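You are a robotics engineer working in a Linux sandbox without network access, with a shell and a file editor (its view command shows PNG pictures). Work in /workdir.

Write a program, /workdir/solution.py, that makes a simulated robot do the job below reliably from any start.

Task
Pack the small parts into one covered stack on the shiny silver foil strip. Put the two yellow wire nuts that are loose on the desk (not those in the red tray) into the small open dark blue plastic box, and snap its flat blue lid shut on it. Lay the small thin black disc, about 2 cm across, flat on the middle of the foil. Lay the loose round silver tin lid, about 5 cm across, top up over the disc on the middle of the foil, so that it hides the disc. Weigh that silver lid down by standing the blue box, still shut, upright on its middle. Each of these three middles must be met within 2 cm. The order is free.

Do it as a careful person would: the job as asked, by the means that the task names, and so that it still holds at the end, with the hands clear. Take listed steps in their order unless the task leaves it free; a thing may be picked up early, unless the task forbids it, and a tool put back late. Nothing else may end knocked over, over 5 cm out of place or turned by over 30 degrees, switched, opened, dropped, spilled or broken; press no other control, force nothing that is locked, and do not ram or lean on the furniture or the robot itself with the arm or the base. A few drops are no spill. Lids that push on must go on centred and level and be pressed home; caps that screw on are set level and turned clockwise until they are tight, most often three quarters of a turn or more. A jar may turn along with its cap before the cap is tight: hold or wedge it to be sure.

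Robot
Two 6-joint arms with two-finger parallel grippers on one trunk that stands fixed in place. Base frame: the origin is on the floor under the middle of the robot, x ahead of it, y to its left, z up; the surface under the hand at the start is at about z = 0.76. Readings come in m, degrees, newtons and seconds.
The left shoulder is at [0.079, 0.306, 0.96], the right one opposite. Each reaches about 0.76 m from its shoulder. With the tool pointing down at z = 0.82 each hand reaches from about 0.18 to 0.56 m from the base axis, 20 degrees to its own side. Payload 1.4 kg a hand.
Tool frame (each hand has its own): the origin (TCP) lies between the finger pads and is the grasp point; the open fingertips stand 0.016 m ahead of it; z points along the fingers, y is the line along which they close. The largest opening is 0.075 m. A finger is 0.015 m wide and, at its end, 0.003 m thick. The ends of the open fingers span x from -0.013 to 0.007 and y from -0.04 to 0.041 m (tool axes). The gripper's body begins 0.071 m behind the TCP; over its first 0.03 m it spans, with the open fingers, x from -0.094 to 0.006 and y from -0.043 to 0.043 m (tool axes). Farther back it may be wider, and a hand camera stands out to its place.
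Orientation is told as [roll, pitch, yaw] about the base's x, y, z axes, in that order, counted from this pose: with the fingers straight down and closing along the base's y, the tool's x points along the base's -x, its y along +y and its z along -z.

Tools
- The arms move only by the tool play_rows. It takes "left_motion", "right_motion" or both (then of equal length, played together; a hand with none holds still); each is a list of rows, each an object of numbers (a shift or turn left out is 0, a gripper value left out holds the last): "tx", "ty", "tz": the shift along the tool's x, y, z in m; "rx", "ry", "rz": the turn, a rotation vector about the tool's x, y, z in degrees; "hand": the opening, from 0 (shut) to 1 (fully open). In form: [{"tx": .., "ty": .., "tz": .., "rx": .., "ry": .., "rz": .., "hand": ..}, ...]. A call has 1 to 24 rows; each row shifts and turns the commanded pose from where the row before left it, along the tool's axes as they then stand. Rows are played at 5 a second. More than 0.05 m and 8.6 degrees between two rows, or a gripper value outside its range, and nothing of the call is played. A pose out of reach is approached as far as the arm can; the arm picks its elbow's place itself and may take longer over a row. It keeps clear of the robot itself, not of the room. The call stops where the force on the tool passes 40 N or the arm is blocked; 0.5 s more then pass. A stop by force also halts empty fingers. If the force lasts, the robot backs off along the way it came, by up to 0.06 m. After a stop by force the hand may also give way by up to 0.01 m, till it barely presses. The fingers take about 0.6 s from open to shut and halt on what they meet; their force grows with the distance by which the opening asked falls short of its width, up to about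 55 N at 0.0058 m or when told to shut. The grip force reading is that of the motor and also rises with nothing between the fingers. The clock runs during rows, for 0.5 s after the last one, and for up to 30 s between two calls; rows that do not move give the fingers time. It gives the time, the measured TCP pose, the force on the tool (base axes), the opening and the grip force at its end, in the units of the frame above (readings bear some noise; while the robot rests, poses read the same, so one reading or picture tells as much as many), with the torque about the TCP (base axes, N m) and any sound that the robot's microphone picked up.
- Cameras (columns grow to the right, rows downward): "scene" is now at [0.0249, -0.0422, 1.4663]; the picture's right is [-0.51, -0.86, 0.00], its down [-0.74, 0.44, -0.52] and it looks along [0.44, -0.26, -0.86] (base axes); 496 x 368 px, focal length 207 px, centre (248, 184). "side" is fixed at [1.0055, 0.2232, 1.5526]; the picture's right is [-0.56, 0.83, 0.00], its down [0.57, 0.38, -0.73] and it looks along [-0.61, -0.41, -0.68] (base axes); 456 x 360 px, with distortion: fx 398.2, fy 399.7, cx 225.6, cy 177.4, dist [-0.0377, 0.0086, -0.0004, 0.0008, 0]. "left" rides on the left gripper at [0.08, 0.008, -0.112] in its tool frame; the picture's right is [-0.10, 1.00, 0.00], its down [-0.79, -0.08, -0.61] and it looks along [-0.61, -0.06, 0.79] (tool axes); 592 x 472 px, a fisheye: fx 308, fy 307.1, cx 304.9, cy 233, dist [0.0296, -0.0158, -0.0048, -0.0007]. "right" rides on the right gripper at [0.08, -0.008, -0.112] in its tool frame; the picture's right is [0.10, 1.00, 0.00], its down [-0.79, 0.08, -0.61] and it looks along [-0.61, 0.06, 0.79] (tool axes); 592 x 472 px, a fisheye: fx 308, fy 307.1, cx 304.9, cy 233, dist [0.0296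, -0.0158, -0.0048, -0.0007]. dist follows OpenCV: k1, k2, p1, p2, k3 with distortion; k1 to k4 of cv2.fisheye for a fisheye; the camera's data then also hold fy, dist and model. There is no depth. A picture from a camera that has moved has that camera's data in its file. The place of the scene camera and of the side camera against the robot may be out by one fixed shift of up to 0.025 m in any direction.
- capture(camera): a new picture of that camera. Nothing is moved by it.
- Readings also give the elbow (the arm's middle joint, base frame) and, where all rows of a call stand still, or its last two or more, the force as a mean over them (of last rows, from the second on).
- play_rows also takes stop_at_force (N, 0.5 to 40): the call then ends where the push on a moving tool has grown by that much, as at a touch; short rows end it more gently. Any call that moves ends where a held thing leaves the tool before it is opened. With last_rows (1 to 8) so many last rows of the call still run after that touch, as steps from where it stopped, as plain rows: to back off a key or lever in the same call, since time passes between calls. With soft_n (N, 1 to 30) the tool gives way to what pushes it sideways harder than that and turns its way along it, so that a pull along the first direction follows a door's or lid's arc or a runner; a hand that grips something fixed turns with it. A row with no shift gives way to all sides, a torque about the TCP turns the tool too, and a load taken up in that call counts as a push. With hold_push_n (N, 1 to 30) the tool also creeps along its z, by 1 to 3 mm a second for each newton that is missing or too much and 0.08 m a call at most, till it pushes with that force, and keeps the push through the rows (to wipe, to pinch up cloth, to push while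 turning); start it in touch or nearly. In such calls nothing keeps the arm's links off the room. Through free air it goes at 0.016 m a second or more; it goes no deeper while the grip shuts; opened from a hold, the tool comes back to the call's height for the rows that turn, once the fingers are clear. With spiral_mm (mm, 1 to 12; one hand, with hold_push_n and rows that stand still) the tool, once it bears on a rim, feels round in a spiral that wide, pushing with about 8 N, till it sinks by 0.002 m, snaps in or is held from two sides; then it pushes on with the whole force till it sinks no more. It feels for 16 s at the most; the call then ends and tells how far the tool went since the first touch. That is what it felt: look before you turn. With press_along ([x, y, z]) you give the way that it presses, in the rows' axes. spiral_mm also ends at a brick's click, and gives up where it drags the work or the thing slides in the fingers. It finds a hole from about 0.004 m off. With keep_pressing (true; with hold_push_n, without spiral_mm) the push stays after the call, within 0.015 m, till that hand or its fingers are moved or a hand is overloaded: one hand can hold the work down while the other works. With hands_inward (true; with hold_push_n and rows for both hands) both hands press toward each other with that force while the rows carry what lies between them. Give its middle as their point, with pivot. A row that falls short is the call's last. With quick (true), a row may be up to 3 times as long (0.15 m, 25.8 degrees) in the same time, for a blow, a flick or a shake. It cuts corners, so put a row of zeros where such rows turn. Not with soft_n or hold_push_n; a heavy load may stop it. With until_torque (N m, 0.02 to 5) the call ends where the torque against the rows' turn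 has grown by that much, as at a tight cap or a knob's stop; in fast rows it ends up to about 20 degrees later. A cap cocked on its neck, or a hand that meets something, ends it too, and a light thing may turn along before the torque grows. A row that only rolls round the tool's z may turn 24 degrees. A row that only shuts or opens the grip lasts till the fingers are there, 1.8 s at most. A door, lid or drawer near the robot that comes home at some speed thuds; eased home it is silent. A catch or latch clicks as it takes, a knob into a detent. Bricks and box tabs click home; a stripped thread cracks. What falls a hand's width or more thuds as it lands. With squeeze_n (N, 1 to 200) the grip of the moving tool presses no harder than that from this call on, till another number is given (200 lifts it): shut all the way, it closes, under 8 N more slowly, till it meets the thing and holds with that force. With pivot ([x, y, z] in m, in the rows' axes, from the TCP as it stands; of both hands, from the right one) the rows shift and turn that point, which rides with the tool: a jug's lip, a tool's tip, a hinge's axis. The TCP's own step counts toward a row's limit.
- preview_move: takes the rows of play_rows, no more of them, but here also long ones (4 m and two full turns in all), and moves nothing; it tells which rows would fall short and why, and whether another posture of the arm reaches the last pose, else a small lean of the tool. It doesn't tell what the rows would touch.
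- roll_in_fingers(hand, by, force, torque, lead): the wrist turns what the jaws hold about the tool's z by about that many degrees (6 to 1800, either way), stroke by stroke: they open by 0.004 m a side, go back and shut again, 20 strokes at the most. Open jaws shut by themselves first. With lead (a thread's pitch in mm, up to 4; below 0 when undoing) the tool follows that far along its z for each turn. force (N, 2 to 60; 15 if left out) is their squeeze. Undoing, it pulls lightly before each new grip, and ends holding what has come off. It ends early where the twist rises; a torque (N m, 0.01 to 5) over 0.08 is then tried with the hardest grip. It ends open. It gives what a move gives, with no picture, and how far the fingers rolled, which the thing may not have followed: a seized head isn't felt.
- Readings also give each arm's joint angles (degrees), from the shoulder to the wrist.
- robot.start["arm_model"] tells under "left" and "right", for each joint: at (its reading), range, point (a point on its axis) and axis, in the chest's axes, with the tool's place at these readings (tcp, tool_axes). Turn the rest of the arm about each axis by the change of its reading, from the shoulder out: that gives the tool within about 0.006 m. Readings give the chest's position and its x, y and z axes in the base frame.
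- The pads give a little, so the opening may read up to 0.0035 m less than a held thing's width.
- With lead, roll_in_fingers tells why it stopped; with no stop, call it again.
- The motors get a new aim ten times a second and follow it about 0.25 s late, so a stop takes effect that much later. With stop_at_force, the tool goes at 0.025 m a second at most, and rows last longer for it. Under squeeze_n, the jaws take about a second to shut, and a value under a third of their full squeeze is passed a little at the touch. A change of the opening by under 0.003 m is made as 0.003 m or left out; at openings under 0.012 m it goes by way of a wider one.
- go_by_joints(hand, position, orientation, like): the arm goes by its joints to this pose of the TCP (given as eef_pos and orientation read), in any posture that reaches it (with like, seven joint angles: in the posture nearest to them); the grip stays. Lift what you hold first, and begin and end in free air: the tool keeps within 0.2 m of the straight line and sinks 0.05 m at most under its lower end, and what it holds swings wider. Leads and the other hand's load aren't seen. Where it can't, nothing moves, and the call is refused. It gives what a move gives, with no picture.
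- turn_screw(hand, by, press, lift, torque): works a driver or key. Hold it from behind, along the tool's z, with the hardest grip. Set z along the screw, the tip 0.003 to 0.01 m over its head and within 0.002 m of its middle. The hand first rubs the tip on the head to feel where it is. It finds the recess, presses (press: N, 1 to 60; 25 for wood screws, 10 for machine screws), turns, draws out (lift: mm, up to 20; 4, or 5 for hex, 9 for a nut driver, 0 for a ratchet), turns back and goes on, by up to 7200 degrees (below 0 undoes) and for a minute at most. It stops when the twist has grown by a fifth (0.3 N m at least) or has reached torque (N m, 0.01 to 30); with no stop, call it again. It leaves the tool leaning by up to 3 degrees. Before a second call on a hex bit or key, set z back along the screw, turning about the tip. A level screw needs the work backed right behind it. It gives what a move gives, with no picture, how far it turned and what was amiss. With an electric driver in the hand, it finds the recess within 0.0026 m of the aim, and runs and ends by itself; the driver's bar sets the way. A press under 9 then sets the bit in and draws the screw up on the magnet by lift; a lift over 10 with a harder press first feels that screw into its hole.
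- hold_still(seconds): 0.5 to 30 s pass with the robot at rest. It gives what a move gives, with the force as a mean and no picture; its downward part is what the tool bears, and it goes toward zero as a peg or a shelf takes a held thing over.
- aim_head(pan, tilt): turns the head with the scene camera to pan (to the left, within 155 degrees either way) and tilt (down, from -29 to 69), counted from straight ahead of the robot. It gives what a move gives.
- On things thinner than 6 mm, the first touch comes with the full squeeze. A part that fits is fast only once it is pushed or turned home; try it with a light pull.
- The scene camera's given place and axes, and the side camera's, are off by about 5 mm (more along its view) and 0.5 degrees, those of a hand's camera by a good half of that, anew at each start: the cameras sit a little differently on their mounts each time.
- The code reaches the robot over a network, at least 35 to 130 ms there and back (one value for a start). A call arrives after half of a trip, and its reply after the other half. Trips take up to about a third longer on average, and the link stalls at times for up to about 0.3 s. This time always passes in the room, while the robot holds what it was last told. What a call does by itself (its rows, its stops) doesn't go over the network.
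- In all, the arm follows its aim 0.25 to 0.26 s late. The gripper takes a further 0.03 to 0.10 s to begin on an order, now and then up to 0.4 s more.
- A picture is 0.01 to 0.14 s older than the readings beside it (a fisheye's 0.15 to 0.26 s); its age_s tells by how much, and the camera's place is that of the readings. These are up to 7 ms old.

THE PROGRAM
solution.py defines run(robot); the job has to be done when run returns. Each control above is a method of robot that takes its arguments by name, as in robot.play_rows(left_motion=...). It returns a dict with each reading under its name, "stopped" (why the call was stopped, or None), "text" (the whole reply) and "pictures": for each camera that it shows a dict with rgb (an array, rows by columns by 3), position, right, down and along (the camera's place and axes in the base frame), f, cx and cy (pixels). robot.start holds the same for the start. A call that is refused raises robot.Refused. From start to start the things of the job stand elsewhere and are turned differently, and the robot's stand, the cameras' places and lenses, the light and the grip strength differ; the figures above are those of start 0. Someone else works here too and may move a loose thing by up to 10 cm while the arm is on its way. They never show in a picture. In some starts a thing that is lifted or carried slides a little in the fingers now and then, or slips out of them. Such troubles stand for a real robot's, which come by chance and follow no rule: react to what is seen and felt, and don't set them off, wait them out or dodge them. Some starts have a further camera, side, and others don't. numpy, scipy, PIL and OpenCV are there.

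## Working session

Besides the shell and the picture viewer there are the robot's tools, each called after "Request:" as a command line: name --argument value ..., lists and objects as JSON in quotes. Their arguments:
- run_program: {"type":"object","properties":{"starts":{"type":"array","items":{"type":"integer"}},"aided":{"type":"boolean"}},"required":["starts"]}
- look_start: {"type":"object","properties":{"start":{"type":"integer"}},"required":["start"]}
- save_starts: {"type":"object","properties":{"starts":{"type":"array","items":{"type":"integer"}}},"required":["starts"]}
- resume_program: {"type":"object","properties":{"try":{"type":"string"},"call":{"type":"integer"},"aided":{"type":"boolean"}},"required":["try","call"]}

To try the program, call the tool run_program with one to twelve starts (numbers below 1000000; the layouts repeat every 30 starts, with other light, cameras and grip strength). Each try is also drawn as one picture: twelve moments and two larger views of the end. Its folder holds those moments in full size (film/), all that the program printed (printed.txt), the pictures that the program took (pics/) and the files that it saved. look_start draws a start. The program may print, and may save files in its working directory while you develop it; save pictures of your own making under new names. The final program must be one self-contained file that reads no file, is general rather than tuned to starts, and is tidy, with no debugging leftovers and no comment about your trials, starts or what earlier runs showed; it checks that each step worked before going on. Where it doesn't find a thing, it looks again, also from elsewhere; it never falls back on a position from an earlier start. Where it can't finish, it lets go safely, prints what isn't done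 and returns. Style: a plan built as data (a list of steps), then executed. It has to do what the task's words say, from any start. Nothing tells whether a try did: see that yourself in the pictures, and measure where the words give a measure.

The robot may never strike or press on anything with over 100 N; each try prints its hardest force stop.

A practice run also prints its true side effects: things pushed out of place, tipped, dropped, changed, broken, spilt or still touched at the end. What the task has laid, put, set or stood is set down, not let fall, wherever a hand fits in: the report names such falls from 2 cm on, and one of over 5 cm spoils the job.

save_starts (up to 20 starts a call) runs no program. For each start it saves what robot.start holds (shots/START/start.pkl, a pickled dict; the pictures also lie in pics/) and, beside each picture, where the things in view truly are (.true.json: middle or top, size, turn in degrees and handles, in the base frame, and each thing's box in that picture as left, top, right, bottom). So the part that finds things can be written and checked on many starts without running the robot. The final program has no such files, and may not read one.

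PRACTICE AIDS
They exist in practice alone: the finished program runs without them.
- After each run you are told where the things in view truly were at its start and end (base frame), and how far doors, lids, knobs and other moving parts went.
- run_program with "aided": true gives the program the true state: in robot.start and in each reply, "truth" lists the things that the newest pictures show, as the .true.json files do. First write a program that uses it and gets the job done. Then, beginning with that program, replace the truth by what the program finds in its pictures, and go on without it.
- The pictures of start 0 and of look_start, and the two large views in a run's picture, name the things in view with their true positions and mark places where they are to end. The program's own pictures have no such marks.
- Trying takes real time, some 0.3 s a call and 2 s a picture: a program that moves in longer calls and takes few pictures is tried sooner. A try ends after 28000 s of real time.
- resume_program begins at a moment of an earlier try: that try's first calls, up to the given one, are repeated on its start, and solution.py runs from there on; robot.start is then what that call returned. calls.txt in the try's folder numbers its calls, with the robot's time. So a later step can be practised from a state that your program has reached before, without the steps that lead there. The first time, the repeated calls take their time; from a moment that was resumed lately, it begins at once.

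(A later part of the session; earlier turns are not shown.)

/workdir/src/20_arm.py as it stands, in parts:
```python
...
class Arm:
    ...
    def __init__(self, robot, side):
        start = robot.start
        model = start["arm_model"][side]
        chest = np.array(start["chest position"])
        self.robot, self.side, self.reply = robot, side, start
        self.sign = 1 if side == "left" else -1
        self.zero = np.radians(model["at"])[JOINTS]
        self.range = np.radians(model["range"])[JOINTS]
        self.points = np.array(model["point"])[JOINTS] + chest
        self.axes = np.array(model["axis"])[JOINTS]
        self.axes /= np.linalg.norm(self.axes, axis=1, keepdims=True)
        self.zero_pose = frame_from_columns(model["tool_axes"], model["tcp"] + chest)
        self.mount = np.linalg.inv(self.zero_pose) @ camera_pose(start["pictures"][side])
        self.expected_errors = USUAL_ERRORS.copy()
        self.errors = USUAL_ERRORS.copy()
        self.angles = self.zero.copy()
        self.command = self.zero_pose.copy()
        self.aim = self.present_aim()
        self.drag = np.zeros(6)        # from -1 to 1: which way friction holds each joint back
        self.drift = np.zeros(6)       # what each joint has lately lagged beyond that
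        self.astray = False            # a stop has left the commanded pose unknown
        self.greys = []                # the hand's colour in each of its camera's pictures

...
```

View /workdir/runs/017_start2/film.png

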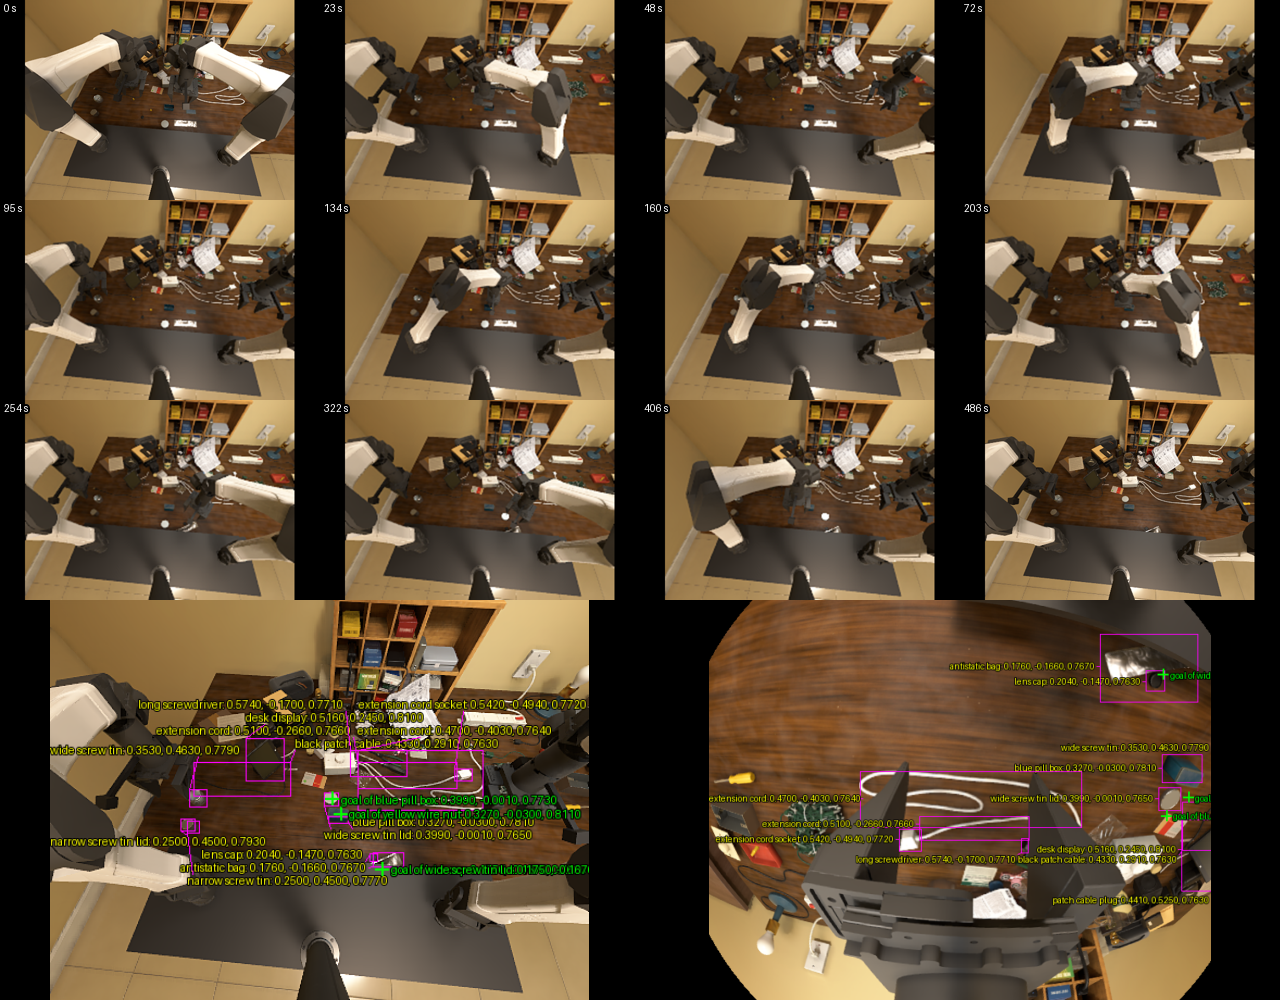

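```bash
cd /workdir; cat > dev/pics.py <<'EOF'
"""pics.py RUN call... : the captures at these calls side by side"""
import sys,pickle,zlib,cv2,numpy as np
start,log=pickle.loads(zlib.decompress(open(sys.argv[1]+'/log.z','rb').read()))
ims=[]
for c in map(int,sys.argv[2:]):
    n,k,r=log[c-1];im=(255*(r['pictures'][k['camera']]['rgb'][...,::-1]/255.)**0.75).astype('uint8').copy()
    cv2.putText(im,str(c),(5,20),0,0.7,(255,255,255),2);ims.append(im)
while len(ims)%2: ims.append(ims[0]*0)
cv2.imwrite('view/pics.png',np.vstack([np.hstack(ims[i:i+2]) for i in range(0,len(ims),2)]))
EOF
python3 dev/pics.py runs/017_start0 181 188 146 173; grep -A2 "^ 181 look\|^ 188 look" runs/017_start0/notes.txt | cut -c1-400;  grep -v "truth\|mine\|search" runs/017_start3/notes.txt | cut -c1-190 | sed -n 40,75p
```

```text
 181 look right [257 -151 772][-30 0] slack [-0.0 0.2 0.1] [0.05 -0.02 0.02] lid:0.77 foil:0.75
 181      truth wire nut[368 -162 769]y-32.0t96 pill box[377 -151 781]y-135.0t0 wire nut[385 -135 773]y-149.0t0 lens cap[258 -151 776]y82.0t0 atic bag[208 -123 767]yNonetNone  tin lid[290 -21 765]y-135.0t0  box lid[377 -151 805]y-135.0t0
 181      mine  lid[290.5 -20.5 760.0]y0.0 foil[208.9 -120.5 760.0]y45.5 hold [-2.3 0.0 15.6][-166.2 68.8 0.4]
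--
 188 look right [237 -114 820][15 0] slack [-0.2 0.3 -0.3] [0.01 0.02 0.06] disc:0.96 foil:0.03?
 188      truth wire nut[368 -162 769]y-32.0t96 pill box[377 -151 781]y-135.0t0 wire nut[385 -135 773]y-149.0t0 lens cap[209 -123 763]y128.0t0 atic bag[174 -109 767]yNonetNone  tin lid[290 -21 765]y-135.0t0  box lid[377 -151 805]y-135.0t0
 188      mine  disc[207.0 -121.8 762.0]y-119.7 
 132 push 16 [1.45 -0.98 -1.33] [-1.8, -1.2, 14.5] snap
 133 push 1 [-0.23 1.05 0.23] [-3.9, -4.2, 0.2] None
 134 grip 0.04 -> 0.0405
 138 look right [356 -73 820][89 -0] slack [0.4 -0.6 -0.3] [-0.06 -0.02 -0.09] box:0.82 lid:0.9 foil:0.89
 140 PLAN black disc OnTop ('right', '[297 119 760][120 0]', 0.022, 0.3)
 143 look right [297 119 820][120 0] slack [0.2 -0.2 -0.3] [-0.01 -0.04 0.03] lid:0.96 disc:0.95
 145 lowered err [-0.4 2.0 3.3] [0.08 0.20] F [-0.2, -1.9, 2.1]
 146 grip 0 -> 0.0208
 146 release [238 -140 762][45 -0] 0.0
 150 look right [267 -133 782][15 -0] slack [-0.0 -0.2 0.1] [-0.02 0.01 0.00] lid:0.78 foil:0.9
 150 release [238 -138 762][45 -0] 0.0
 152 lowered err [0.6 -0.8 -0.5] [-0.07 0.05] F [0.7, -0.8, 2.6]
 153 grip 0.03 -> 0.03
 157 look right [238 -139 820][45 -0] slack [0.2 0.3 0.3] [-0.03 -0.03 0.13] lid:0.81 disc:0.72 foil:0.14?
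 158 grip 0.075 -> 0.0751
 161 look right [265 -128 870][21 0] slack [0.0 -0.0 0.1] [0.02 0.03 -0.05] box:0.89 lid:0.93 disc:0.7
 164 look right [242 -119 870][76 0] slack [0.1 -0.1 0.4] [-0.02 -0.01 0.02] lid:0.94 disc:0.78
 167 look right [254 -150 870][-34 0] slack [-0.2 -0.1 -0.1] [0.01 -0.12 0.06] box:0.9 lid:0.92 disc:0.67
 168 grip 0.042 -> 0.0432
 170 PLAN black disc OnTop ('right', '[238 -139 765][30 -24]', 0.022, 14.0)
 173 look right [238 -139 820][30 -24] slack [-0.1 0.0 -0.4] [-0.03 0.03 0.03] lid:0.89 disc:0.72 foil:0.81
 175 lowered err [-0.1 -1.2 9.2] [-0.10 -0.17] F [-3.2, -2.2, 7.8]
 176 grip 0 -> 0.0
 177 grip 0.042 -> 0.0416
 177 RECOVER <run_path>.Setback: the fingers missed the black disc
 179 grip 0.075 -> 0.0745
 182 look right [266 -128 870][21 0] slack [-0.0 -0.0 0.3] [-0.03 0.03 0.02] box:0.06? lid:0.92 foil:0.76
 185 look right [243 -120 870][76 0] slack [0.2 0.3 -0.1] [0.02 0.04 0.02] lid:0.92 foil:0.86
 188 look right [255 -150 870][-34 0] slack [-0.8 0.5 0.0] [0.02 0.01 0.28] lid:0.95 foil:0.69
 190 grip 0.042 -> 0.0418
 192 PLAN black disc OnTop ('left', '[239 -139 763][30 -24]', 0.022, 7.1)
 196 look left [239 -139 820][30 -24] slack [0.0 -0.1 -0.5] [-0.02 0.08 -0.01] lid:0.9 disc:0.75 foil:0.85
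 198 lowered err [-1.5 -0.3 1.2] [0.35 -0.05] F [-1.9, 1.5, 1.8]
 199 grip 0 -> 0.0211
 199 release [208 -151 765][15 -24] 2.1
 203 look left [238 -143 785][15 -24] slack [0.6 0.0 -0.3] [-0.08 -0.04 0.08] lid:0.82 foil:0.87
```

View /workdir/view/pics.png

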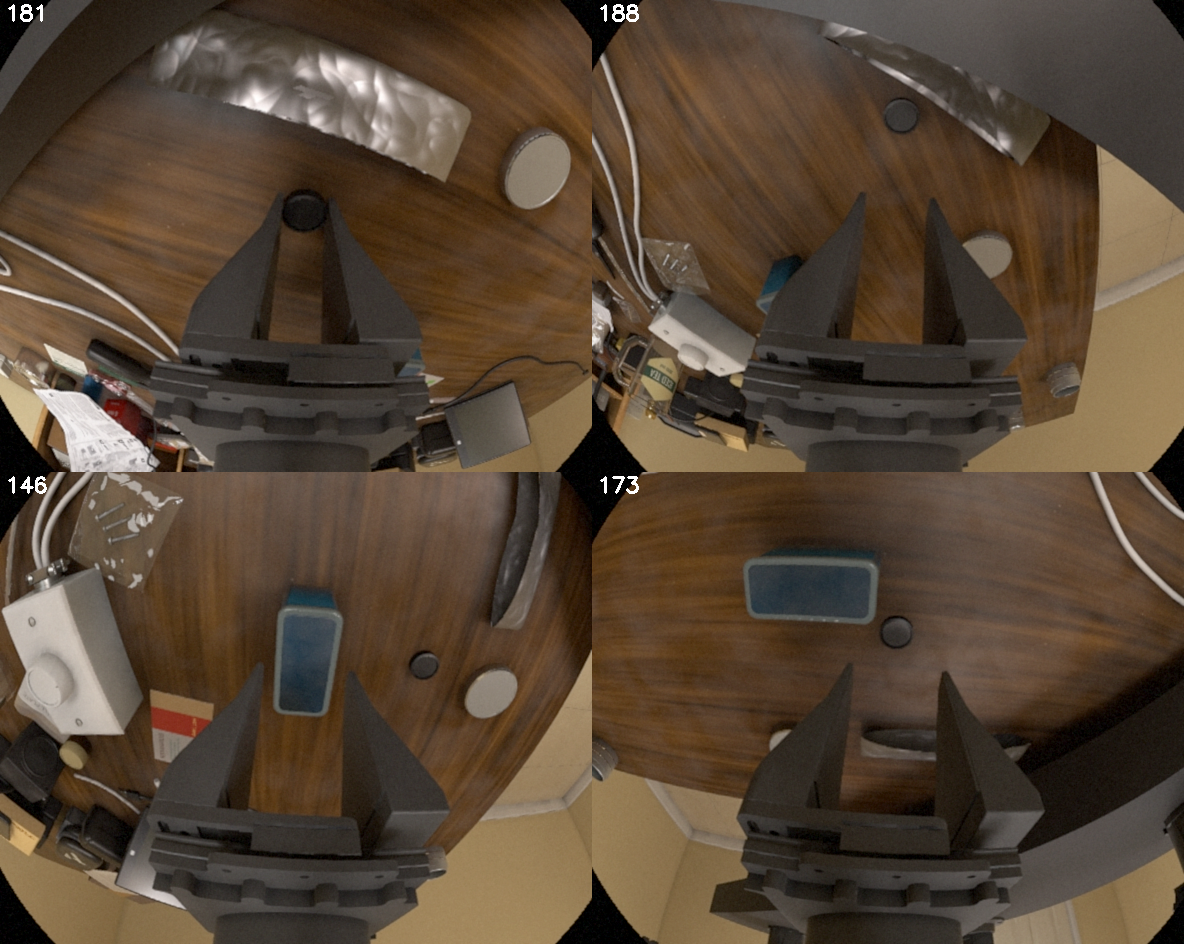

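```bash
cd /workdir; ls runs/00[3-9]*; for f in dev/exp3.py dev/exp4.py; do echo == $f; cat $f | cut -c1-220 | head -60; done; grep -h -o '"name": "antistatic bag".*' -m1 -A30 shots/2/pics/000_scene.true.json 2>/dev/null | tr -d ' \n' | cut -c1-900; ls shots/2 shots/2/pics
```

```text
runs/003_start2:
calls.txt
film
film.png
pics
printed.txt
solution.py

runs/004_start2:
calls.txt
film
film.png
log.pkl
pics
printed.txt
solution.py

runs/005_start2:
ba.pkl
calls.txt
film
film.png
log.pkl
pics
printed.txt
solution.py

runs/006_start2:
calls.txt
film
film.png
log.pkl
notes.txt
pics
printed.txt
solution.py

runs/007_start2:
calls.txt
film
film.png
log.pkl
notes.txt
pics
printed.txt
solution.py

runs/008_start2:
calls.txt
film
film.png
log.pkl
notes.txt
pics
printed.txt
solution.py

runs/009_start2:
calls.txt
film
film.png
notes.txt
pics
printed.txt
solution.py
== dev/exp3.py
def run(robot):
    g=R2(robot);T={t['name']:np.array(t['centre']) for t in robot.start['truth']}
    NUT,BOX,LID,DISC,TIN,FOIL='yellow wire nut','blue pill box','blue pill box lid','lens cap','wide screw tin lid','antistatic bag'
    P=lambda c,z:np.array([c[0],c[1],z])
    def pick(c,o,opening,name,sq,up=0.001):
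        g.hand('right',opening/0.075)
        g.to(P(c,0.87),o);g.to(P(c,0.82),o);g.fine(P(c,0.80),o);g.fine(P(c,0.786),o,n=3)
        g.touch(0.02,3);g.st('touched')
        g.look('down '+name,[name])
        g.hand('right',0,squeeze_n=sq);g.st('shut')
        g.lift(0.03,0.01);g.lift(0.06);g.look('lifted '+name,[name])
    try:
        g.go('left',[0.28,0.42,0.99],[0,0,0])
        o=[0,0,0];c=[0.308,0.09]
        g.hand('right',0.4);g.to(P(c,0.87),o);g.fine(P(c,0.81),o);g.fine(P(c,0.785),o);pass
        g.hand('right',0,squeeze_n=10);g.st('shut');g.lift(0.08)
        b=T[BOX];b2=b-[0.007,0,0];g.to(P(b2,0.86),o);g.fine(P(b2,0.835),o);g.touch(0.04,3);g.look('nut in',[NUT,BOX])
        g.hand('right',0.22);g.st('released');g.lift(0.05);g.look('nut out',[NUT,BOX])
        pick(T[LID],o,0.075,LID,20)
        g.to(P(b,0.86),o);g.fine(P(b,0.84),o);g.look('lid over',[LID,BOX]);g.fine(P(b,0.826),o);g.look('lid near',[LID,BOX])
        g.touch(0.02,4);g.look('lid touch',[LID,BOX],1)
        for k in range(3):
            r=g.rec('press',robot.play_rows(right_motion=[{'tz':0}]*5,hold_push_n=[8,15,25][k]));g.st('press');g.note([l for l in r['text'].split('\n')[15:] if not l.startswith(('right_','chest','head'))]);g.look('lid pr
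        g.hand('right',1);g.st('opened');g.lift(0.03,0.01);g.sync();g.lift(0.05);g.look('lid left',[LID,BOX])
        f=T[FOIL]
        pick(T[DISC],[0,0,30],0.045,DISC,15)
        g.to(P(f,0.87),o);g.fine(P(f,0.81),o);g.look('disc over',[DISC,FOIL]);g.touch(0.045,4);g.st('touched');g.look('disc on',[DISC,FOIL],1)
        g.hand('right',0.4);g.look('disc free',[DISC,FOIL]);g.lift(0.03,0.005);g.lift(0.05);g.look('disc left',[DISC,FOIL],1)
        pick(T[TIN],o,0.075,TIN,20)
        g.to(P(f,0.87),o);g.fine(P(f,0.81),o);g.look('tin over',[DISC,FOIL,TIN]);g.touch(0.045,4);g.st('touched');g.look('tin on',[DISC,FOIL,TIN],1)
        g.hand('right',0.8);g.look('tin free',[DISC,FOIL,TIN]);g.lift(0.03,0.005);g.lift(0.05);g.look('tin left',[DISC,FOIL,TIN],1)
    finally:
        g.save()
== dev/exp4.py
def run(robot):
    g=R2(robot);T={t['name']:np.array(t['centre']) for t in robot.start['truth']}
    NUT,BOX,LID,DISC,TIN,FOIL='yellow wire nut','blue pill box','blue pill box lid','lens cap','wide screw tin lid','antistatic bag'
    P=lambda c,z:np.array([c[0],c[1],z])
    def pick(c,o,opening,name,sq,z=0.773):
        c=c-(Rm(o)@[-0.003,0,0])
        g.hand('right',opening/0.075)
        g.to(P(c,0.87),o);g.to(P(c,0.82),o);g.to(P(c,0.80),o);g.to(P(c,0.786),o);g.to(P(c,z),o,step=0.005);g.st('down')
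        g.hand('right',0,squeeze_n=sq);g.st('shut')
        g.to(P(c,z+0.03),o,step=0.01);g.to(P(c,0.87),o);g.look('lifted '+name,[name])
    def over(c,name,z,o):
        p=P(c,z);g.to(P(c,0.87),o);g.to(p+[0,0,0.012],o);g.cap('right','x');g.r=dict(g.r,truth=g.log[-1][1]['truth'])
        off=np.array(g.truth(name)['centre'])-g.true()[:3,3];g.note('off',off.round(4));p=P(c-off,z);g.to(p,o);return p
    try:
        g.go('left',[0.28,0.42,0.99],[0,0,0])
        o=[0,0,0];b=T[BOX]
        pick(T[LID],o,0.075,LID,20)
        for dx in [0.004,0.003,0.002,0.001,0]:
            p=over(b+[dx,0,0],LID,0.826,o)
            g.to(p-[0,0,0.005],o,step=0.003);g.to(p-[0,0,0.013],o,step=0.003);g.look(f'lid touch {dx}',[LID,BOX])
            for F in (8,16,25): g.push(F)
            g.look('lid pressed',[LID,BOX]);z=g.truth(LID)['centre'][2]-g.truth(BOX)['centre'][2];g.push(1)
            g.to(p+[0,0,0.005],o,step=0.005);g.look('lid up',[LID,BOX])
            b=np.array(g.truth(BOX)['centre'])
            if b[2]>0.784: break
        g.to(p-[0,0,0.013],o,step=0.003);g.hand('right',1);g.to(p+[0,0,0.05],o);g.look('lid left',[LID,BOX])
        f=T[FOIL]
        pick(T[DISC],[0,0,30],0.045,DISC,15)
        o=[0,0,90];g.to(P(f,0.87),[0,0,45]);g.to(P(f,0.87),o);g.to(P(f,0.81),o);g.look('disc over',[DISC,FOIL])
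        for z in (0.79,0.775): g.to(P(f,z),o,step=0.005);g.look('disc on',[DISC,FOIL])
        g.hand('right',0.36);g.look('disc free',[DISC,FOIL]);g.to(P(f,0.80),o,step=0.003);g.to(P(f,0.85),o);g.look('disc left',[DISC,FOIL],1)
        g.to(P(f,0.87),o);pick(T[TIN],o,0.075,TIN,20)
        g.to(P(f,0.87),o);g.to(P(f,0.82),o);g.look('tin over',[DISC,FOIL,TIN])
        for z in (0.79,0.777): g.to(P(f,z),o,step=0.005);g.look('tin on',[DISC,FOIL,TIN])
        g.hand('right',0.8);g.look('tin free',[DISC,FOIL,TIN]);g.to(P(f,0.80),o,step=0.003);g.to(P(f,0.85),o);g.look('tin left',[DISC,FOIL,TIN],1)
    finally:
        g.save()
"name":"antistaticbag","centre":[0.234,-0.14,0.767],"corners":[[0.254,-0.212,0.771],[0.25,-0.067,0.774],[0.213,-0.066,0.761],[0.217,-0.214,0.76]],"top_z":0.784,"own_corners":[[0.213,-0.066,0.761],[0.217,-0.214,0.76],[0.254,-0.212,0.771],[0.25,-0.067,0.774]],"lies_open":1.0,"box":[274,221,316,234]},{"name":"widescrewtinlid","centre":[0.22,-0.01,0.765],"size":[0.051,0.05,0.01],"yaw":-90.0,"tilt":0,"foot_top_z":[0.76,0.77],"box":[250,221,265,236]},{"name":"bluepillboxlid","centre":[0.32,-0.18,0.763],"size":[0.066,0.032,0.006],"yaw":-90.0,"tilt":0,"foot_top_z":[0.76,0.766],"box":[296,201,315,210]},{"name":"blackpatchcable","centre":[0.433,0.291,0.763],"corners":[[0.547,0.172,0.763],[0.438,0.511,0.763],[0.438,0.511,0.763],[0.417,0.171,0.762]],"top_z":0.77,"box":[132,164,217,180]},{"name":"loyaltycard","centre":[0.474,0.064,0.76],"size":[0.086,0.054,0.001],"yaw":-101.0,"tilt":0,"foot_top_z":[0
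shots/2:
pics
start.pkl

shots/2/pics:
000_left.json
000_left.png
000_left.true.json
000_right.json
000_right.png
000_right.true.json
000_scene.json
000_scene.png
000_scene.true.json
000_side.json
000_side.png
000_side.true.json
```

```bash
cd /workdir; grep -i -A1 "disc\|tin" runs/006_start2/notes.txt | cut -c1-420 | tail -30; grep -i "disc\|tin" runs/005_start2/printed.txt | cut -c1-420 | tail -14; ls runs/006_start2/pics | tail -12
```

```text
--
disc free 150.9 tcp [ 0.2494 -0.122   0.7786] F [-0.5, -0.2, 0.9] w 0.0299 0.1  {}
     {'name': 'lens cap', 'centre': [0.325, 0.149, 0.763], 'yaw': -4.0, 'tilt': 0, 'foot_top_z': [0.76, 0.766]}
--
disc left 155.4 tcp [ 0.2431 -0.1339  0.8535] F [-1.0, -0.2, -2.0] w 0.0299 0.1  {}
     {'name': 'lens cap', 'centre': [0.325, 0.149, 0.763], 'yaw': -4.0, 'tilt': 0, 'foot_top_z': [0.76, 0.766]}
--
down wide screw tin lid 172.9 tcp [ 0.2243 -0.004   0.7916] F [-0.7, 0.4, 0.3] w 0.0744 0.2  {}
     {'name': 'wide screw tin lid', 'centre': [0.22, -0.01, 0.765], 'yaw': -90.0, 'tilt': 0, 'foot_top_z': [0.76, 0.77]}
shut 178.4 tcp [ 0.2242 -0.0042  0.7916] F [0.5, 0.5, 1.0] w 0.0 3.3  {}
lifted wide screw tin lid 182.3 tcp [ 0.2232 -0.0128  0.876 ] F [-0.2, 0.5, -2.9] w 0.0 2.4  {}
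     {'name': 'wide screw tin lid', 'centre': [0.22, -0.01, 0.765], 'yaw': -90.0, 'tilt': 0, 'foot_top_z': [0.76, 0.77]}
fine [(-4.6, 22.5, -7.9), (-7.2, 2.8, -4.4), (-2.3, -0.4, -2.0), (0.1, 0.5, 0.1), (8.7, 6.1, -7.8), (-8.8, 9.3, -1.6), (-2.6, 3.2, -0.1), (-4.9, 6.7, -0.2)]
tin over 193.2 tcp [ 0.2395 -0.1305  0.8019] F [1.8, 2.6, -0.3] w 0.0 2.7  {}
     {'name': 'lens cap', 'centre': [0.325, 0.149, 0.763], 'yaw': -4.0, 'tilt': 0, 'foot_top_z': [0.76, 0.766]}
--
     {'name': 'wide screw tin lid', 'centre': [0.22, -0.01, 0.765], 'yaw': -90.0, 'tilt': 0, 'foot_top_z': [0.76, 0.77]}
touched 195.6 tcp [ 0.2398 -0.1292  0.7837] F [-0.4, 0.2, -2.1] w 0.0 2.7 stopped in row 9 (right hand): the force on the tool changed by as muc {}
tin on 196.7 tcp [ 0.2398 -0.1292  0.7837] F [0.0, -0.5, -0.4] w 0.0 2.5  {}
     {'name': 'lens cap', 'centre': [0.325, 0.149, 0.763], 'yaw': -4.0, 'tilt': 0, 'foot_top_z': [0.76, 0.766]}
--
     {'name': 'wide screw tin lid', 'centre': [0.22, -0.01, 0.765], 'yaw': -90.0, 'tilt': 0, 'foot_top_z': [0.76, 0.77]}
tin free 199.3 tcp [ 0.2397 -0.129   0.7837] F [-0.3, -1.0, -1.7] w 0.0598 0.0  {}
     {'name': 'lens cap', 'centre': [0.325, 0.149, 0.763], 'yaw': -4.0, 'tilt': 0, 'foot_top_z': [0.76, 0.766]}
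--
     {'name': 'wide screw tin lid', 'centre': [0.22, -0.01, 0.765], 'yaw': -90.0, 'tilt': 0, 'foot_top_z': [0.76, 0.77]}
tin left 203.7 tcp [ 0.2402 -0.1371  0.862 ] F [-1.1, 0.5, -1.7] w 0.0598 0.1  {}
     {'name': 'lens cap', 'centre': [0.325, 0.149, 0.763], 'yaw': -4.0, 'tilt': 0, 'foot_top_z': [0.76, 0.766]}
--
     {'name': 'wide screw tin lid', 'centre': [0.22, -0.01, 0.765], 'yaw': -90.0, 'tilt': 0, 'foot_top_z': [0.76, 0.77]}
220_right.json
220_right.png
223_right.json
223_right.png
224_side.json
224_side.png
227_right.json
227_right.png
232_right.json
232_right.png
233_side.json
233_side.png
```

```bash
cd /workdir; for r in 005 007 008; do echo == $r; cat runs/${r}_start2/notes.txt 2>/dev/null | grep -i -A3 "^disc\|^tin" | cut -c1-330 | tail -40; done
```

```text
== 005
== 007
disc over 116.2 tcp [ 0.2348 -0.1396  0.8041] F [1.1, 0.8, -2.2] w 0.0 0.1  {}
     {'name': 'lens cap', 'centre': [0.253, 0.14, 0.763], 'yaw': -18.0, 'tilt': 0, 'foot_top_z': [0.76, 0.766]}
     {'name': 'antistatic bag', 'centre': [0.234, -0.14, 0.767], 'corners': [[0.254, -0.212, 0.771], [0.25, -0.067, 0.774], [0.213, -0.066, 0.761], [0.217, -0.214, 0.76]], 'top_z': 0.784, 'own_corners': [[0.213, -0.066, 0.761], [0.217, -0.214, 0.76], [0.254, -0.212, 0.771], [0.25, -0.067, 0.774]], 'lies_open': 1.0}
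touched 119.3 tcp [ 0.2382 -0.1373  0.7803] F [2.6, 1.4, -0.6] w 0.0 0.1 stopped in row 12 (right hand): the force on the tool changed by as mu {}
disc on 120.4 tcp [ 0.2378 -0.1374  0.7802] F [0.8, 0.5, -1.2] w 0.0 0.1  {}
     {'name': 'lens cap', 'centre': [0.253, 0.14, 0.763], 'yaw': -18.0, 'tilt': 0, 'foot_top_z': [0.76, 0.766]}
     {'name': 'antistatic bag', 'centre': [0.235, -0.14, 0.765], 'corners': [[0.253, -0.214, 0.765], [0.253, -0.067, 0.765], [0.214, -0.066, 0.767], [0.214, -0.214, 0.767]], 'top_z': 0.771, 'own_corners': [[0.214, -0.066, 0.767], [0.214, -0.214, 0.767], [0.253, -0.214, 0.765], [0.253, -0.067, 0.765]], 'lies_open': 1.0}
disc free 122.8 tcp [ 0.2378 -0.1377  0.7802] F [1.0, 1.7, -1.5] w 0.0299 0.1  {}
     {'name': 'lens cap', 'centre': [0.253, 0.14, 0.763], 'yaw': -18.0, 'tilt': 0, 'foot_top_z': [0.76, 0.766]}
     {'name': 'antistatic bag', 'centre': [0.235, -0.149, 0.764], 'corners': [[0.255, -0.076, 0.763], [0.216, -0.074, 0.765], [0.211, -0.221, 0.768], [0.25, -0.223, 0.765]], 'top_z': 0.772, 'own_corners': [[0.216, -0.074, 0.765], [0.211, -0.221, 0.768], [0.25, -0.223, 0.765], [0.255, -0.076, 0.763]], 'lies_open': 1.0}
disc left 127.2 tcp [ 0.2356 -0.1392  0.8578] F [0.2, 0.1, -2.6] w 0.0299 0.1  {}
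     {'name': 'lens cap', 'centre': [0.253, 0.14, 0.763], 'yaw': -18.0, 'tilt': 0, 'foot_top_z': [0.76, 0.766]}
     {'name': 'antistatic bag', 'centre': [0.23, -0.15, 0.767], 'corners': [[0.251, -0.079, 0.774], [0.214, -0.075, 0.761], [0.207, -0.223, 0.76], [0.244, -0.224, 0.771]], 'top_z': 0.784, 'own_corners': [[0.214, -0.075, 0.761], [0.207, -0.223, 0.76], [0.244, -0.224, 0.771], [0.251, -0.079, 0.774]], 'lies_open': 1.0}
fine [(-2.1, -1.4, 0.7), (-2.1, -1.9, 0.3), (-1.9, -1.9, 0.4), (-1.9, -1.9, 0.4), (-1.9, -1.9, 0.4), (-1.8, -1.9, 0.4), (-1.8, -1.9, 0.4), (-1.8, -1.9, 0.4)]
--
tin over 164.3 tcp [ 0.2335 -0.1406  0.8106] F [-0.7, -0.4, 1.2] w 0.0 2.4  {}
     {'name': 'lens cap', 'centre': [0.253, 0.14, 0.763], 'yaw': -18.0, 'tilt': 0, 'foot_top_z': [0.76, 0.766]}
     {'name': 'antistatic bag', 'centre': [0.23, -0.15, 0.767], 'corners': [[0.251, -0.079, 0.774], [0.214, -0.075, 0.761], [0.207, -0.223, 0.76], [0.244, -0.224, 0.771]], 'top_z': 0.784, 'own_corners': [[0.214, -0.075, 0.761], [0.207, -0.223, 0.76], [0.244, -0.224, 0.771], [0.251, -0.079, 0.774]], 'lies_open': 1.0}
     {'name': 'wide screw tin lid', 'centre': [0.218, -0.019, 0.765], 'yaw': -84.0, 'tilt': 0, 'foot_top_z': [0.76, 0.77]}
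--
tin on 169.1 tcp [ 0.2371 -0.1377  0.7774] F [-0.2, 0.8, -0.3] w 0.0 2.2  {}
     {'name': 'lens cap', 'centre': [0.253, 0.14, 0.763], 'yaw': -18.0, 'tilt': 0, 'foot_top_z': [0.76, 0.766]}
     {'name': 'antistatic bag', 'centre': [0.233, -0.15, 0.764], 'corners': [[0.254, -0.077, 0.764], [0.215, -0.075, 0.767], [0.209, -0.222, 0.77], [0.248, -0.223, 0.767]], 'top_z': 0.773, 'own_corners': [[0.215, -0.075, 0.767], [0.209, -0.222, 0.77], [0.248, -0.223, 0.767], [0.254, -0.077, 0.764]], 'lies_open': 1.0}
     {'name': 'wide screw tin lid', 'centre': [0.218, -0.019, 0.765], 'yaw': -84.0, 'tilt': 0, 'foot_top_z': [0.76, 0.77]}
tin free 176.1 tcp [ 0.2369 -0.1378  0.7776] F [0.3, -0.7, 0.9] w 0.0605 0.0  {}
     {'name': 'lens cap', 'centre': [0.253, 0.14, 0.763], 'yaw': -18.0, 'tilt': 0, 'foot_top_z': [0.76, 0.766]}
     {'name': 'antistatic bag', 'centre': [0.232, -0.154, 0.763], 'corners': [[0.253, -0.081, 0.761], [0.214, -0.079, 0.762], [0.209, -0.226, 0.77], [0.247, -0.228, 0.764]], 'top_z': 0.772, 'own_corners': [[0.214, -0.079, 0.762], [0.209, -0.226, 0.77], [0.247, -0.228, 0.764], [0.253, -0.081, 0.761]], 'lies_open': 1.0}
     {'name': 'wide screw tin lid', 'centre': [0.218, -0.019, 0.765], 'yaw': -84.0, 'tilt': 0, 'foot_top_z': [0.76, 0.77]}
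tin left 180.5 tcp [ 0.2343 -0.1399  0.854 ] F [0.5, -0.7, -2.6] w 0.0605 0.0  {}
     {'name': 'lens cap', 'centre': [0.253, 0.14, 0.763], 'yaw': -18.0, 'tilt': 0, 'foot_top_z': [0.76, 0.766]}
     {'name': 'antistatic bag', 'centre': [0.227, -0.156, 0.768], 'corners': [[0.244, -0.229, 0.771], [0.245, -0.084, 0.774], [0.208, -0.082, 0.761], [0.206, -0.23, 0.76]], 'top_z': 0.784, 'own_corners': [[0.208, -0.082, 0.761], [0.206, -0.23, 0.76], [0.244, -0.229, 0.771], [0.245, -0.084, 0.774]], 'lies_open': 1.0}
     {'name': 'wide screw tin lid', 'centre': [0.218, -0.019, 0.765], 'yaw': -84.0, 'tilt': 0, 'foot_top_z': [0.76, 0.77]}
== 008
disc over 95.5 tcp [ 0.2325 -0.1408  0.8088] F [-1.3, 0.0, 1.4] w 0.0209 15.8  {} []
     {'name': 'lens cap', 'centre': [0.241, -0.141, 0.796], 'yaw': 43.0, 'tilt': 0, 'foot_top_z': [0.792, 0.799]}
     {'name': 'antistatic bag', 'centre': [0.234, -0.14, 0.767], 'corners': [[0.254, -0.212, 0.771], [0.25, -0.067, 0.774], [0.213, -0.066, 0.761], [0.217, -0.214, 0.76]], 'top_z': 0.784, 'own_corners': [[0.213, -0.066, 0.761], [0.217, -0.214, 0.76], [0.254, -0.212, 0.771], [0.25, -0.067, 0.774]], 'lies_open': 1.0}
disc on 98.2 tcp [ 0.2324 -0.1411  0.7886] F [-0.2, -0.4, 2.2] w 0.0209 15.7  {} []
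     {'name': 'lens cap', 'centre': [0.241, -0.141, 0.776], 'yaw': 43.0, 'tilt': 0, 'foot_top_z': [0.772, 0.779]}
     {'name': 'antistatic bag', 'centre': [0.233, -0.14, 0.766], 'corners': [[0.251, -0.213, 0.766], [0.252, -0.067, 0.766], [0.213, -0.065, 0.764], [0.212, -0.213, 0.765]], 'top_z': 0.773, 'own_corners': [[0.213, -0.065, 0.764], [0.212, -0.213, 0.765], [0.251, -0.213, 0.766], [0.252, -0.067, 0.766]], 'lies_open': 1.0}
disc on 100.6 tcp [ 0.2335 -0.1396  0.7771] F [-1.8, -0.1, 6.0] w 0.0209 15.6  {} []
     {'name': 'lens cap', 'centre': [0.242, -0.14, 0.764], 'yaw': 43.0, 'tilt': 0, 'foot_top_z': [0.761, 0.768]}
     {'name': 'antistatic bag', 'centre': [0.234, -0.138, 0.763], 'corners': [[0.252, -0.211, 0.767], [0.253, -0.066, 0.767], [0.213, -0.064, 0.767], [0.213, -0.211, 0.768]], 'top_z': 0.77, 'own_corners': [[0.213, -0.064, 0.767], [0.213, -0.211, 0.768], [0.252, -0.211, 0.767], [0.253, -0.066, 0.767]], 'lies_open': 1.0}
disc free 102.8 tcp [ 0.2343 -0.1397  0.7771] F [-1.9, 0.0, 5.6] w 0.0268 0.0  {} []
     {'name': 'lens cap', 'centre': [0.24, -0.14, 0.764], 'yaw': 43.0, 'tilt': 2, 'foot_top_z': [0.76, 0.767]}
     {'name': 'antistatic bag', 'centre': [0.232, -0.138, 0.763], 'corners': [[0.25, -0.211, 0.767], [0.25, -0.066, 0.767], [0.211, -0.065, 0.767], [0.211, -0.211, 0.768]], 'top_z': 0.771, 'own_corners': [[0.211, -0.065, 0.767], [0.211, -0.211, 0.768], [0.25, -0.211, 0.767], [0.25, -0.066, 0.767]], 'lies_open': 1.0}
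disc left 108.1 tcp [ 0.2342 -0.1402  0.8503] F [-0.7, -1.4, -1.9] w 0.0268 0.0  {} []
     {'name': 'lens cap', 'centre': [0.239, -0.142, 0.764], 'yaw': 44.0, 'tilt': 4, 'foot_top_z': [0.76, 0.769]}
     {'name': 'antistatic bag', 'centre': [0.23, -0.141, 0.764], 'corners': [[0.249, -0.214, 0.765], [0.248, -0.067, 0.765], [0.209, -0.067, 0.768], [0.21, -0.214, 0.768]], 'top_z': 0.771, 'own_corners': [[0.209, -0.067, 0.768], [0.21, -0.214, 0.768], [0.249, -0.214, 0.765], [0.248, -0.067, 0.765]], 'lies_open': 1.0}
down 115.4 tcp [ 0.2195 -0.0126  0.8385] F [0.6, 0.0, 2.1] w 0.075 0.0  {} []
--
tin over 128.0 tcp [ 0.2334 -0.14    0.8851] F [-0.9, -0.3, 2.2] w 0.0 0.0  {} []
     {'name': 'lens cap', 'centre': [0.239, -0.142, 0.764], 'yaw': 44.0, 'tilt': 4, 'foot_top_z': [0.76, 0.769]}
     {'name': 'antistatic bag', 'centre': [0.23, -0.141, 0.764], 'corners': [[0.249, -0.214, 0.765], [0.248, -0.067, 0.765], [0.209, -0.067, 0.768], [0.21, -0.214, 0.768]], 'top_z': 0.771, 'own_corners': [[0.209, -0.067, 0.768], [0.21, -0.214, 0.768], [0.249, -0.214, 0.765], [0.248, -0.067, 0.765]], 'lies_open': 1.0}
     {'name': 'wide screw tin lid', 'centre': [0.22, -0.01, 0.765], 'yaw': -90.0, 'tilt': 0, 'foot_top_z': [0.76, 0.77]}
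tin on 131.1 tcp [ 0.2329 -0.1404  0.8546] F [0.1, 0.1, 1.3] w 0.0 0.1  {} []
     {'name': 'lens cap', 'centre': [0.239, -0.142, 0.764], 'yaw': 44.0, 'tilt': 4, 'foot_top_z': [0.76, 0.769]}
     {'name': 'antistatic bag', 'centre': [0.23, -0.141, 0.764], 'corners': [[0.249, -0.214, 0.765], [0.248, -0.067, 0.765], [0.209, -0.067, 0.768], [0.21, -0.214, 0.768]], 'top_z': 0.771, 'own_corners': [[0.209, -0.067, 0.768], [0.21, -0.214, 0.768], [0.249, -0.214, 0.765], [0.248, -0.067, 0.765]], 'lies_open': 1.0}
     {'name': 'wide screw tin lid', 'centre': [0.22, -0.01, 0.765], 'yaw': -90.0, 'tilt': 0, 'foot_top_z': [0.76, 0.77]}
tin on 133.5 tcp [ 0.2331 -0.1401  0.8428] F [-0.6, -0.4, 1.1] w 0.0 0.0  {} []
     {'name': 'lens cap', 'centre': [0.239, -0.142, 0.764], 'yaw': 44.0, 'tilt': 4, 'foot_top_z': [0.76, 0.769]}
     {'name': 'antistatic bag', 'centre': [0.23, -0.141, 0.764], 'corners': [[0.249, -0.214, 0.765], [0.248, -0.067, 0.765], [0.209, -0.067, 0.768], [0.21, -0.214, 0.768]], 'top_z': 0.771, 'own_corners': [[0.209, -0.067, 0.768], [0.21, -0.214, 0.768], [0.249, -0.214, 0.765], [0.248, -0.067, 0.765]], 'lies_open': 1.0}
     {'name': 'wide screw tin lid', 'centre': [0.22, -0.01, 0.765], 'yaw': -90.0, 'tilt': 0, 'foot_top_z': [0.76, 0.77]}
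tin free 135.9 tcp [ 0.2319 -0.1412  0.8406] F [1.6, 0.7, 0.2] w 0.0603 0.0  {} []
     {'name': 'lens cap', 'centre': [0.239, -0.142, 0.764], 'yaw': 44.0, 'tilt': 4, 'foot_top_z': [0.76, 0.769]}
     {'name': 'antistatic bag', 'centre': [0.23, -0.141, 0.764], 'corners': [[0.249, -0.214, 0.765], [0.248, -0.067, 0.765], [0.209, -0.067, 0.768], [0.21, -0.214, 0.768]], 'top_z': 0.771, 'own_corners': [[0.209, -0.067, 0.768], [0.21, -0.214, 0.768], [0.249, -0.214, 0.765], [0.248, -0.067, 0.765]], 'lies_open': 1.0}
     {'name': 'wide screw tin lid', 'centre': [0.22, -0.01, 0.765], 'yaw': -90.0, 'tilt': 0, 'foot_top_z': [0.76, 0.77]}
tin left 140.4 tcp [ 0.2311 -0.1428  0.9084] F [0.2, -0.5, -2.0] w 0.0603 0.0  {} []
     {'name': 'lens cap', 'centre': [0.239, -0.142, 0.764], 'yaw': 44.0, 'tilt': 4, 'foot_top_z': [0.76, 0.769]}
     {'name': 'antistatic bag', 'centre': [0.23, -0.141, 0.764], 'corners': [[0.249, -0.214, 0.765], [0.248, -0.067, 0.765], [0.209, -0.067, 0.768], [0.21, -0.214, 0.768]], 'top_z': 0.771, 'own_corners': [[0.209, -0.067, 0.768], [0.21, -0.214, 0.768], [0.249, -0.214, 0.765], [0.248, -0.067, 0.765]], 'lies_open': 1.0}
     {'name': 'wide screw tin lid', 'centre': [0.22, -0.01, 0.765], 'yaw': -90.0, 'tilt': 0, 'foot_top_z': [0.76, 0.77]}
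```

```bash
cd /workdir; cat > dev/n.sh <<'EOF'
#!/bin/bash
# n.sh RUN lo hi [all]: notes between two calls
f=$(ls -d /workdir/runs/$1*|head -1)/notes.txt
awk -v a=$2 -v b=$3 '$1+0>=a && $1+0<=b' $f | sed 's/ slack \[[^]]*\] \[[^]]*\]//; s/yNonetNone//; s/\.0t/t/g; s/wire //g; s/pill //; s/atic //; s/lens //' | if [ -n "$4" ]; then cat; else grep -v "truth\|mine"; fi | cut -c1-250
EOF
chmod +x dev/n.sh; dev/n.sh 017_start0 83 117 a; python3 dev/pics.py runs/017_start0 85 94 107 116
```

```text
  85 look right [396 -180 820][-45 12] box:0.89
  85      truth nut[397 -179 825]y121t12 box[376 -158 781]y-135t0 nut[291 -127 769]y-74t0 cap[326 -78 763]y-115t0 bag[208 -123 767]  tin lid[290 -21 765]y-135t0  box lid[240 -212 763]y-135t0
  85      mine  box[374.2 -158.0 760.0]y44.8 hold [-3.2 0.0 21.3][-173.4 46.5 0.1]
  85 release [363 -168 787][-45 12] 1.7
  87 lowered err [0.2 -0.3 0.2] [-0.07 -0.09] F [0.6, 0.6, 1.7]
  88 grip 0.0122 -> 0.0125
  89 grip 0 -> 0.0
  94 look right [431 -215 884][-45 0] box:0.86
  94      truth nut[361 -172 769]y33t96 box[374 -156 781]y-135t0 nut[291 -127 769]y-74t0 cap[326 -78 763]y-115t0 bag[208 -123 767]  tin lid[290 -21 765]y-135t0
  94      mine  box[373.1 -156.2 760.0]y44.2 
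  94 yellow 175.75
  95 grip 0.031 -> 0.0309
  97 PLAN second nut Inside ('right', '[290 -127 770][30 0]', 0.011, 0.0)
 100 look right [290 -127 820][30 0] box:0.83 lid:0.88 lid:0.87 second:0.98 foil:0.94
 100      truth nut[361 -172 769]y33t96 box[374 -156 781]y-135t0 nut[291 -127 769]y-74t0 cap[326 -78 763]y-115t0 bag[208 -123 767]  tin lid[290 -21 765]y-135t0  box lid[240 -212 763]y-135t0
 100      mine  box[372.8 -156.0 760.0]y44.3 lid[239.2 -210.5 760.0]y44.8 lid[289.5 -20.8 760.0]y0.0 nut[290.1 -126.6 760.0]y0.0 foil[207.5 -122.5 760.0]y45.8 
 102 lowered err [-0.3 -0.3 0.2] [-0.08 -0.18] F [0.2, -0.1, 2.0]
 103 grip 0 -> 0.0073
 103 release [382 -141 791][-46 0] 0.4
 107 look right [394 -177 825][-46 0] box:0.82 lid:0.9
 107      truth nut[361 -172 769]y33t96 box[374 -156 781]y-135t0 nut[397 -179 824]y-150t0 cap[326 -78 763]y-115t0 bag[208 -123 767]  tin lid[290 -21 765]y-135t0  box lid[240 -212 763]y-135t0
 107      mine  box[372.8 -156.1 760.0]y44.4 lid[239.0 -211.5 760.0]y44.7 hold [-3.6 0.0 25.7][-46.4 173.7 -0.5]
 107 release [382 -141 791][-46 0] 0.4
 109 lowered err [-0.5 1.9 9.8] [0.04 -0.51] F [-0.5, -1.4, 7.4]
 110 grip 0.0122 -> 0.0122
 111 grip 0 -> 0.0
 116 look right [429 -213 884][-46 0] box:0.76
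 116      truth nut[368 -162 769]y-65t96 box[377 -152 781]y-135t0 nut[384 -136 773]y-150t0 cap[326 -78 763]y-115t0 bag[208 -123 767]  tin lid[290 -21 765]y-135t0
 116      mine  box[375.5 -151.4 760.0]y45.0 
 116 yellow 284.25
 117 grip 0.052 -> 0.052
```

View /workdir/view/pics.png

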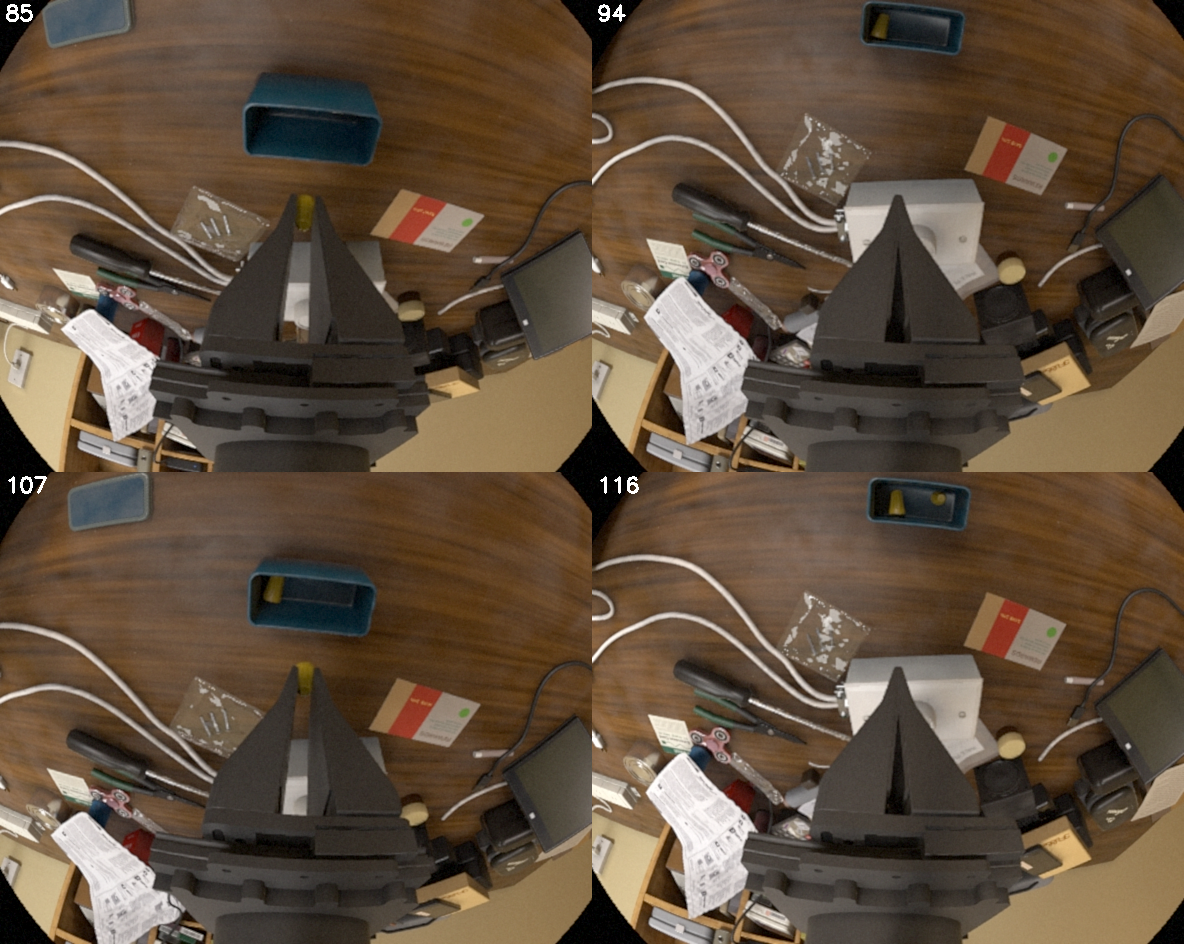

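```bash
cd /workdir; grep -h "seat\|push\|real" runs/017_start[23]/notes.txt | cut -c1-120; grep -h -B2 -A1 "mine.*hold" runs/017_start2/notes.txt | sed 's/ slack \[[^]]*\] \[[^]]*\]//' | cut -c1-330 | sed -n 9,14p;  dev/n.sh 017_start2 72 150 | grep "lowered\|yellow\|PLAN\|release"
```

```text
 132 seat [ 0.5035211   0.62253135 -1.12505367]
 134 seat [ 0.13485215 -0.25830645 -1.18969979]
 135 push 8 [-0.70 0.63 0.14] [-1.1, -0.3, 7.2] None
 136 push 16 [-1.06 0.21 -2.31] [0.6, 0.0, 14.3] snap
 137 push 1 [-0.55 0.16 0.22] [-0.3, 1.4, 0.9] None
 331 real 592 cpu 41
 130 seat [-0.76488383 -0.01156583 -1.45481365]
 131 push 8 [0.27 0.08 0.65] [0.0, -0.1, 7.5] None
 132 push 16 [1.45 -0.98 -1.33] [-1.8, -1.2, 14.5] snap
 133 push 1 [-0.23 1.05 0.23] [-3.9, -4.2, 0.2] None
 302 real 551 cpu 36
 105 release [323 -13 791][-1 0] 0.8
--
 129 look right [279 -1 813][150 -0] box:0.77 disc:0.91 foil:0.87
 129      truth wire nut[324 -46 773]y-175.0t0 pill box[327 -29 781]y-90.0t0 wire nut[325 -13 773]y-76.0t0 lens cap[253 140 763]y-18.0t0 atic bag[234 -140 767]yNonetNone  tin lid[220 -10 765]y-90.0t0  box lid[277 -1 817]y-31.0t0
 129      mine  box[326.9 -29.4 760.0]y89.5 disc[253.8 140.8 760.0]y0.0 foil[235.2 -140.2 760.0]y91.0 hold [-3.5 0.0 14.6][-0.2 179.6 0.3]
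 129 release [327 -30 801][90 -0] 0.3
  73 PLAN first nut Inside ('left', '[379 222 770][-15 0]', 0.011, 0.0)
  78 lowered err [0.7 0.0 1.4] [-0.01 -0.08] F [0.4, -0.3, 1.9]
  79 release [323 -46 790][-0 0] 0.3
  83 release [323 -45 790][-0 0] 0.3
  86 lowered err [0.2 -1.2 10.6] [0.05 0.20] F [2.3, -1.3, 5.6]
  92 yellow 70.99999999999999
  95 PLAN second nut Inside ('left', '[308 90 770][-45 0]', 0.011, 0.0)
 100 lowered err [-1.5 0.4 0.9] [-0.20 -0.13] F [1.0, -0.9, 1.7]
 101 release [323 -12 791][-1 0] 0.8
 105 release [323 -13 791][-1 0] 0.8
 108 lowered err [1.4 -1.2 10.3] [-0.02 0.26] F [2.1, -1.4, 6.9]
 114 yellow 163.75
 119 PLAN blue lid SnapOn ('right', '[318 -181 760][90 0]', 0.032, 0.4)
 124 lowered err [-0.4 0.6 0.1] [0.17 0.01] F [0.2, -0.9, 1.1]
 125 release [327 -29 801][90 -0] 0.3
 129 release [327 -30 801][90 -0] 0.3
 144 PLAN black disc OnTop ('right', '[254 141 760][15 0]', 0.022, 0.3)
 149 lowered err [0.6 1.1 3.4] [0.09 0.13] F [-0.5, 0.7, 2.5]
 150 release [236 -141 761][45 -0] 0.0
```

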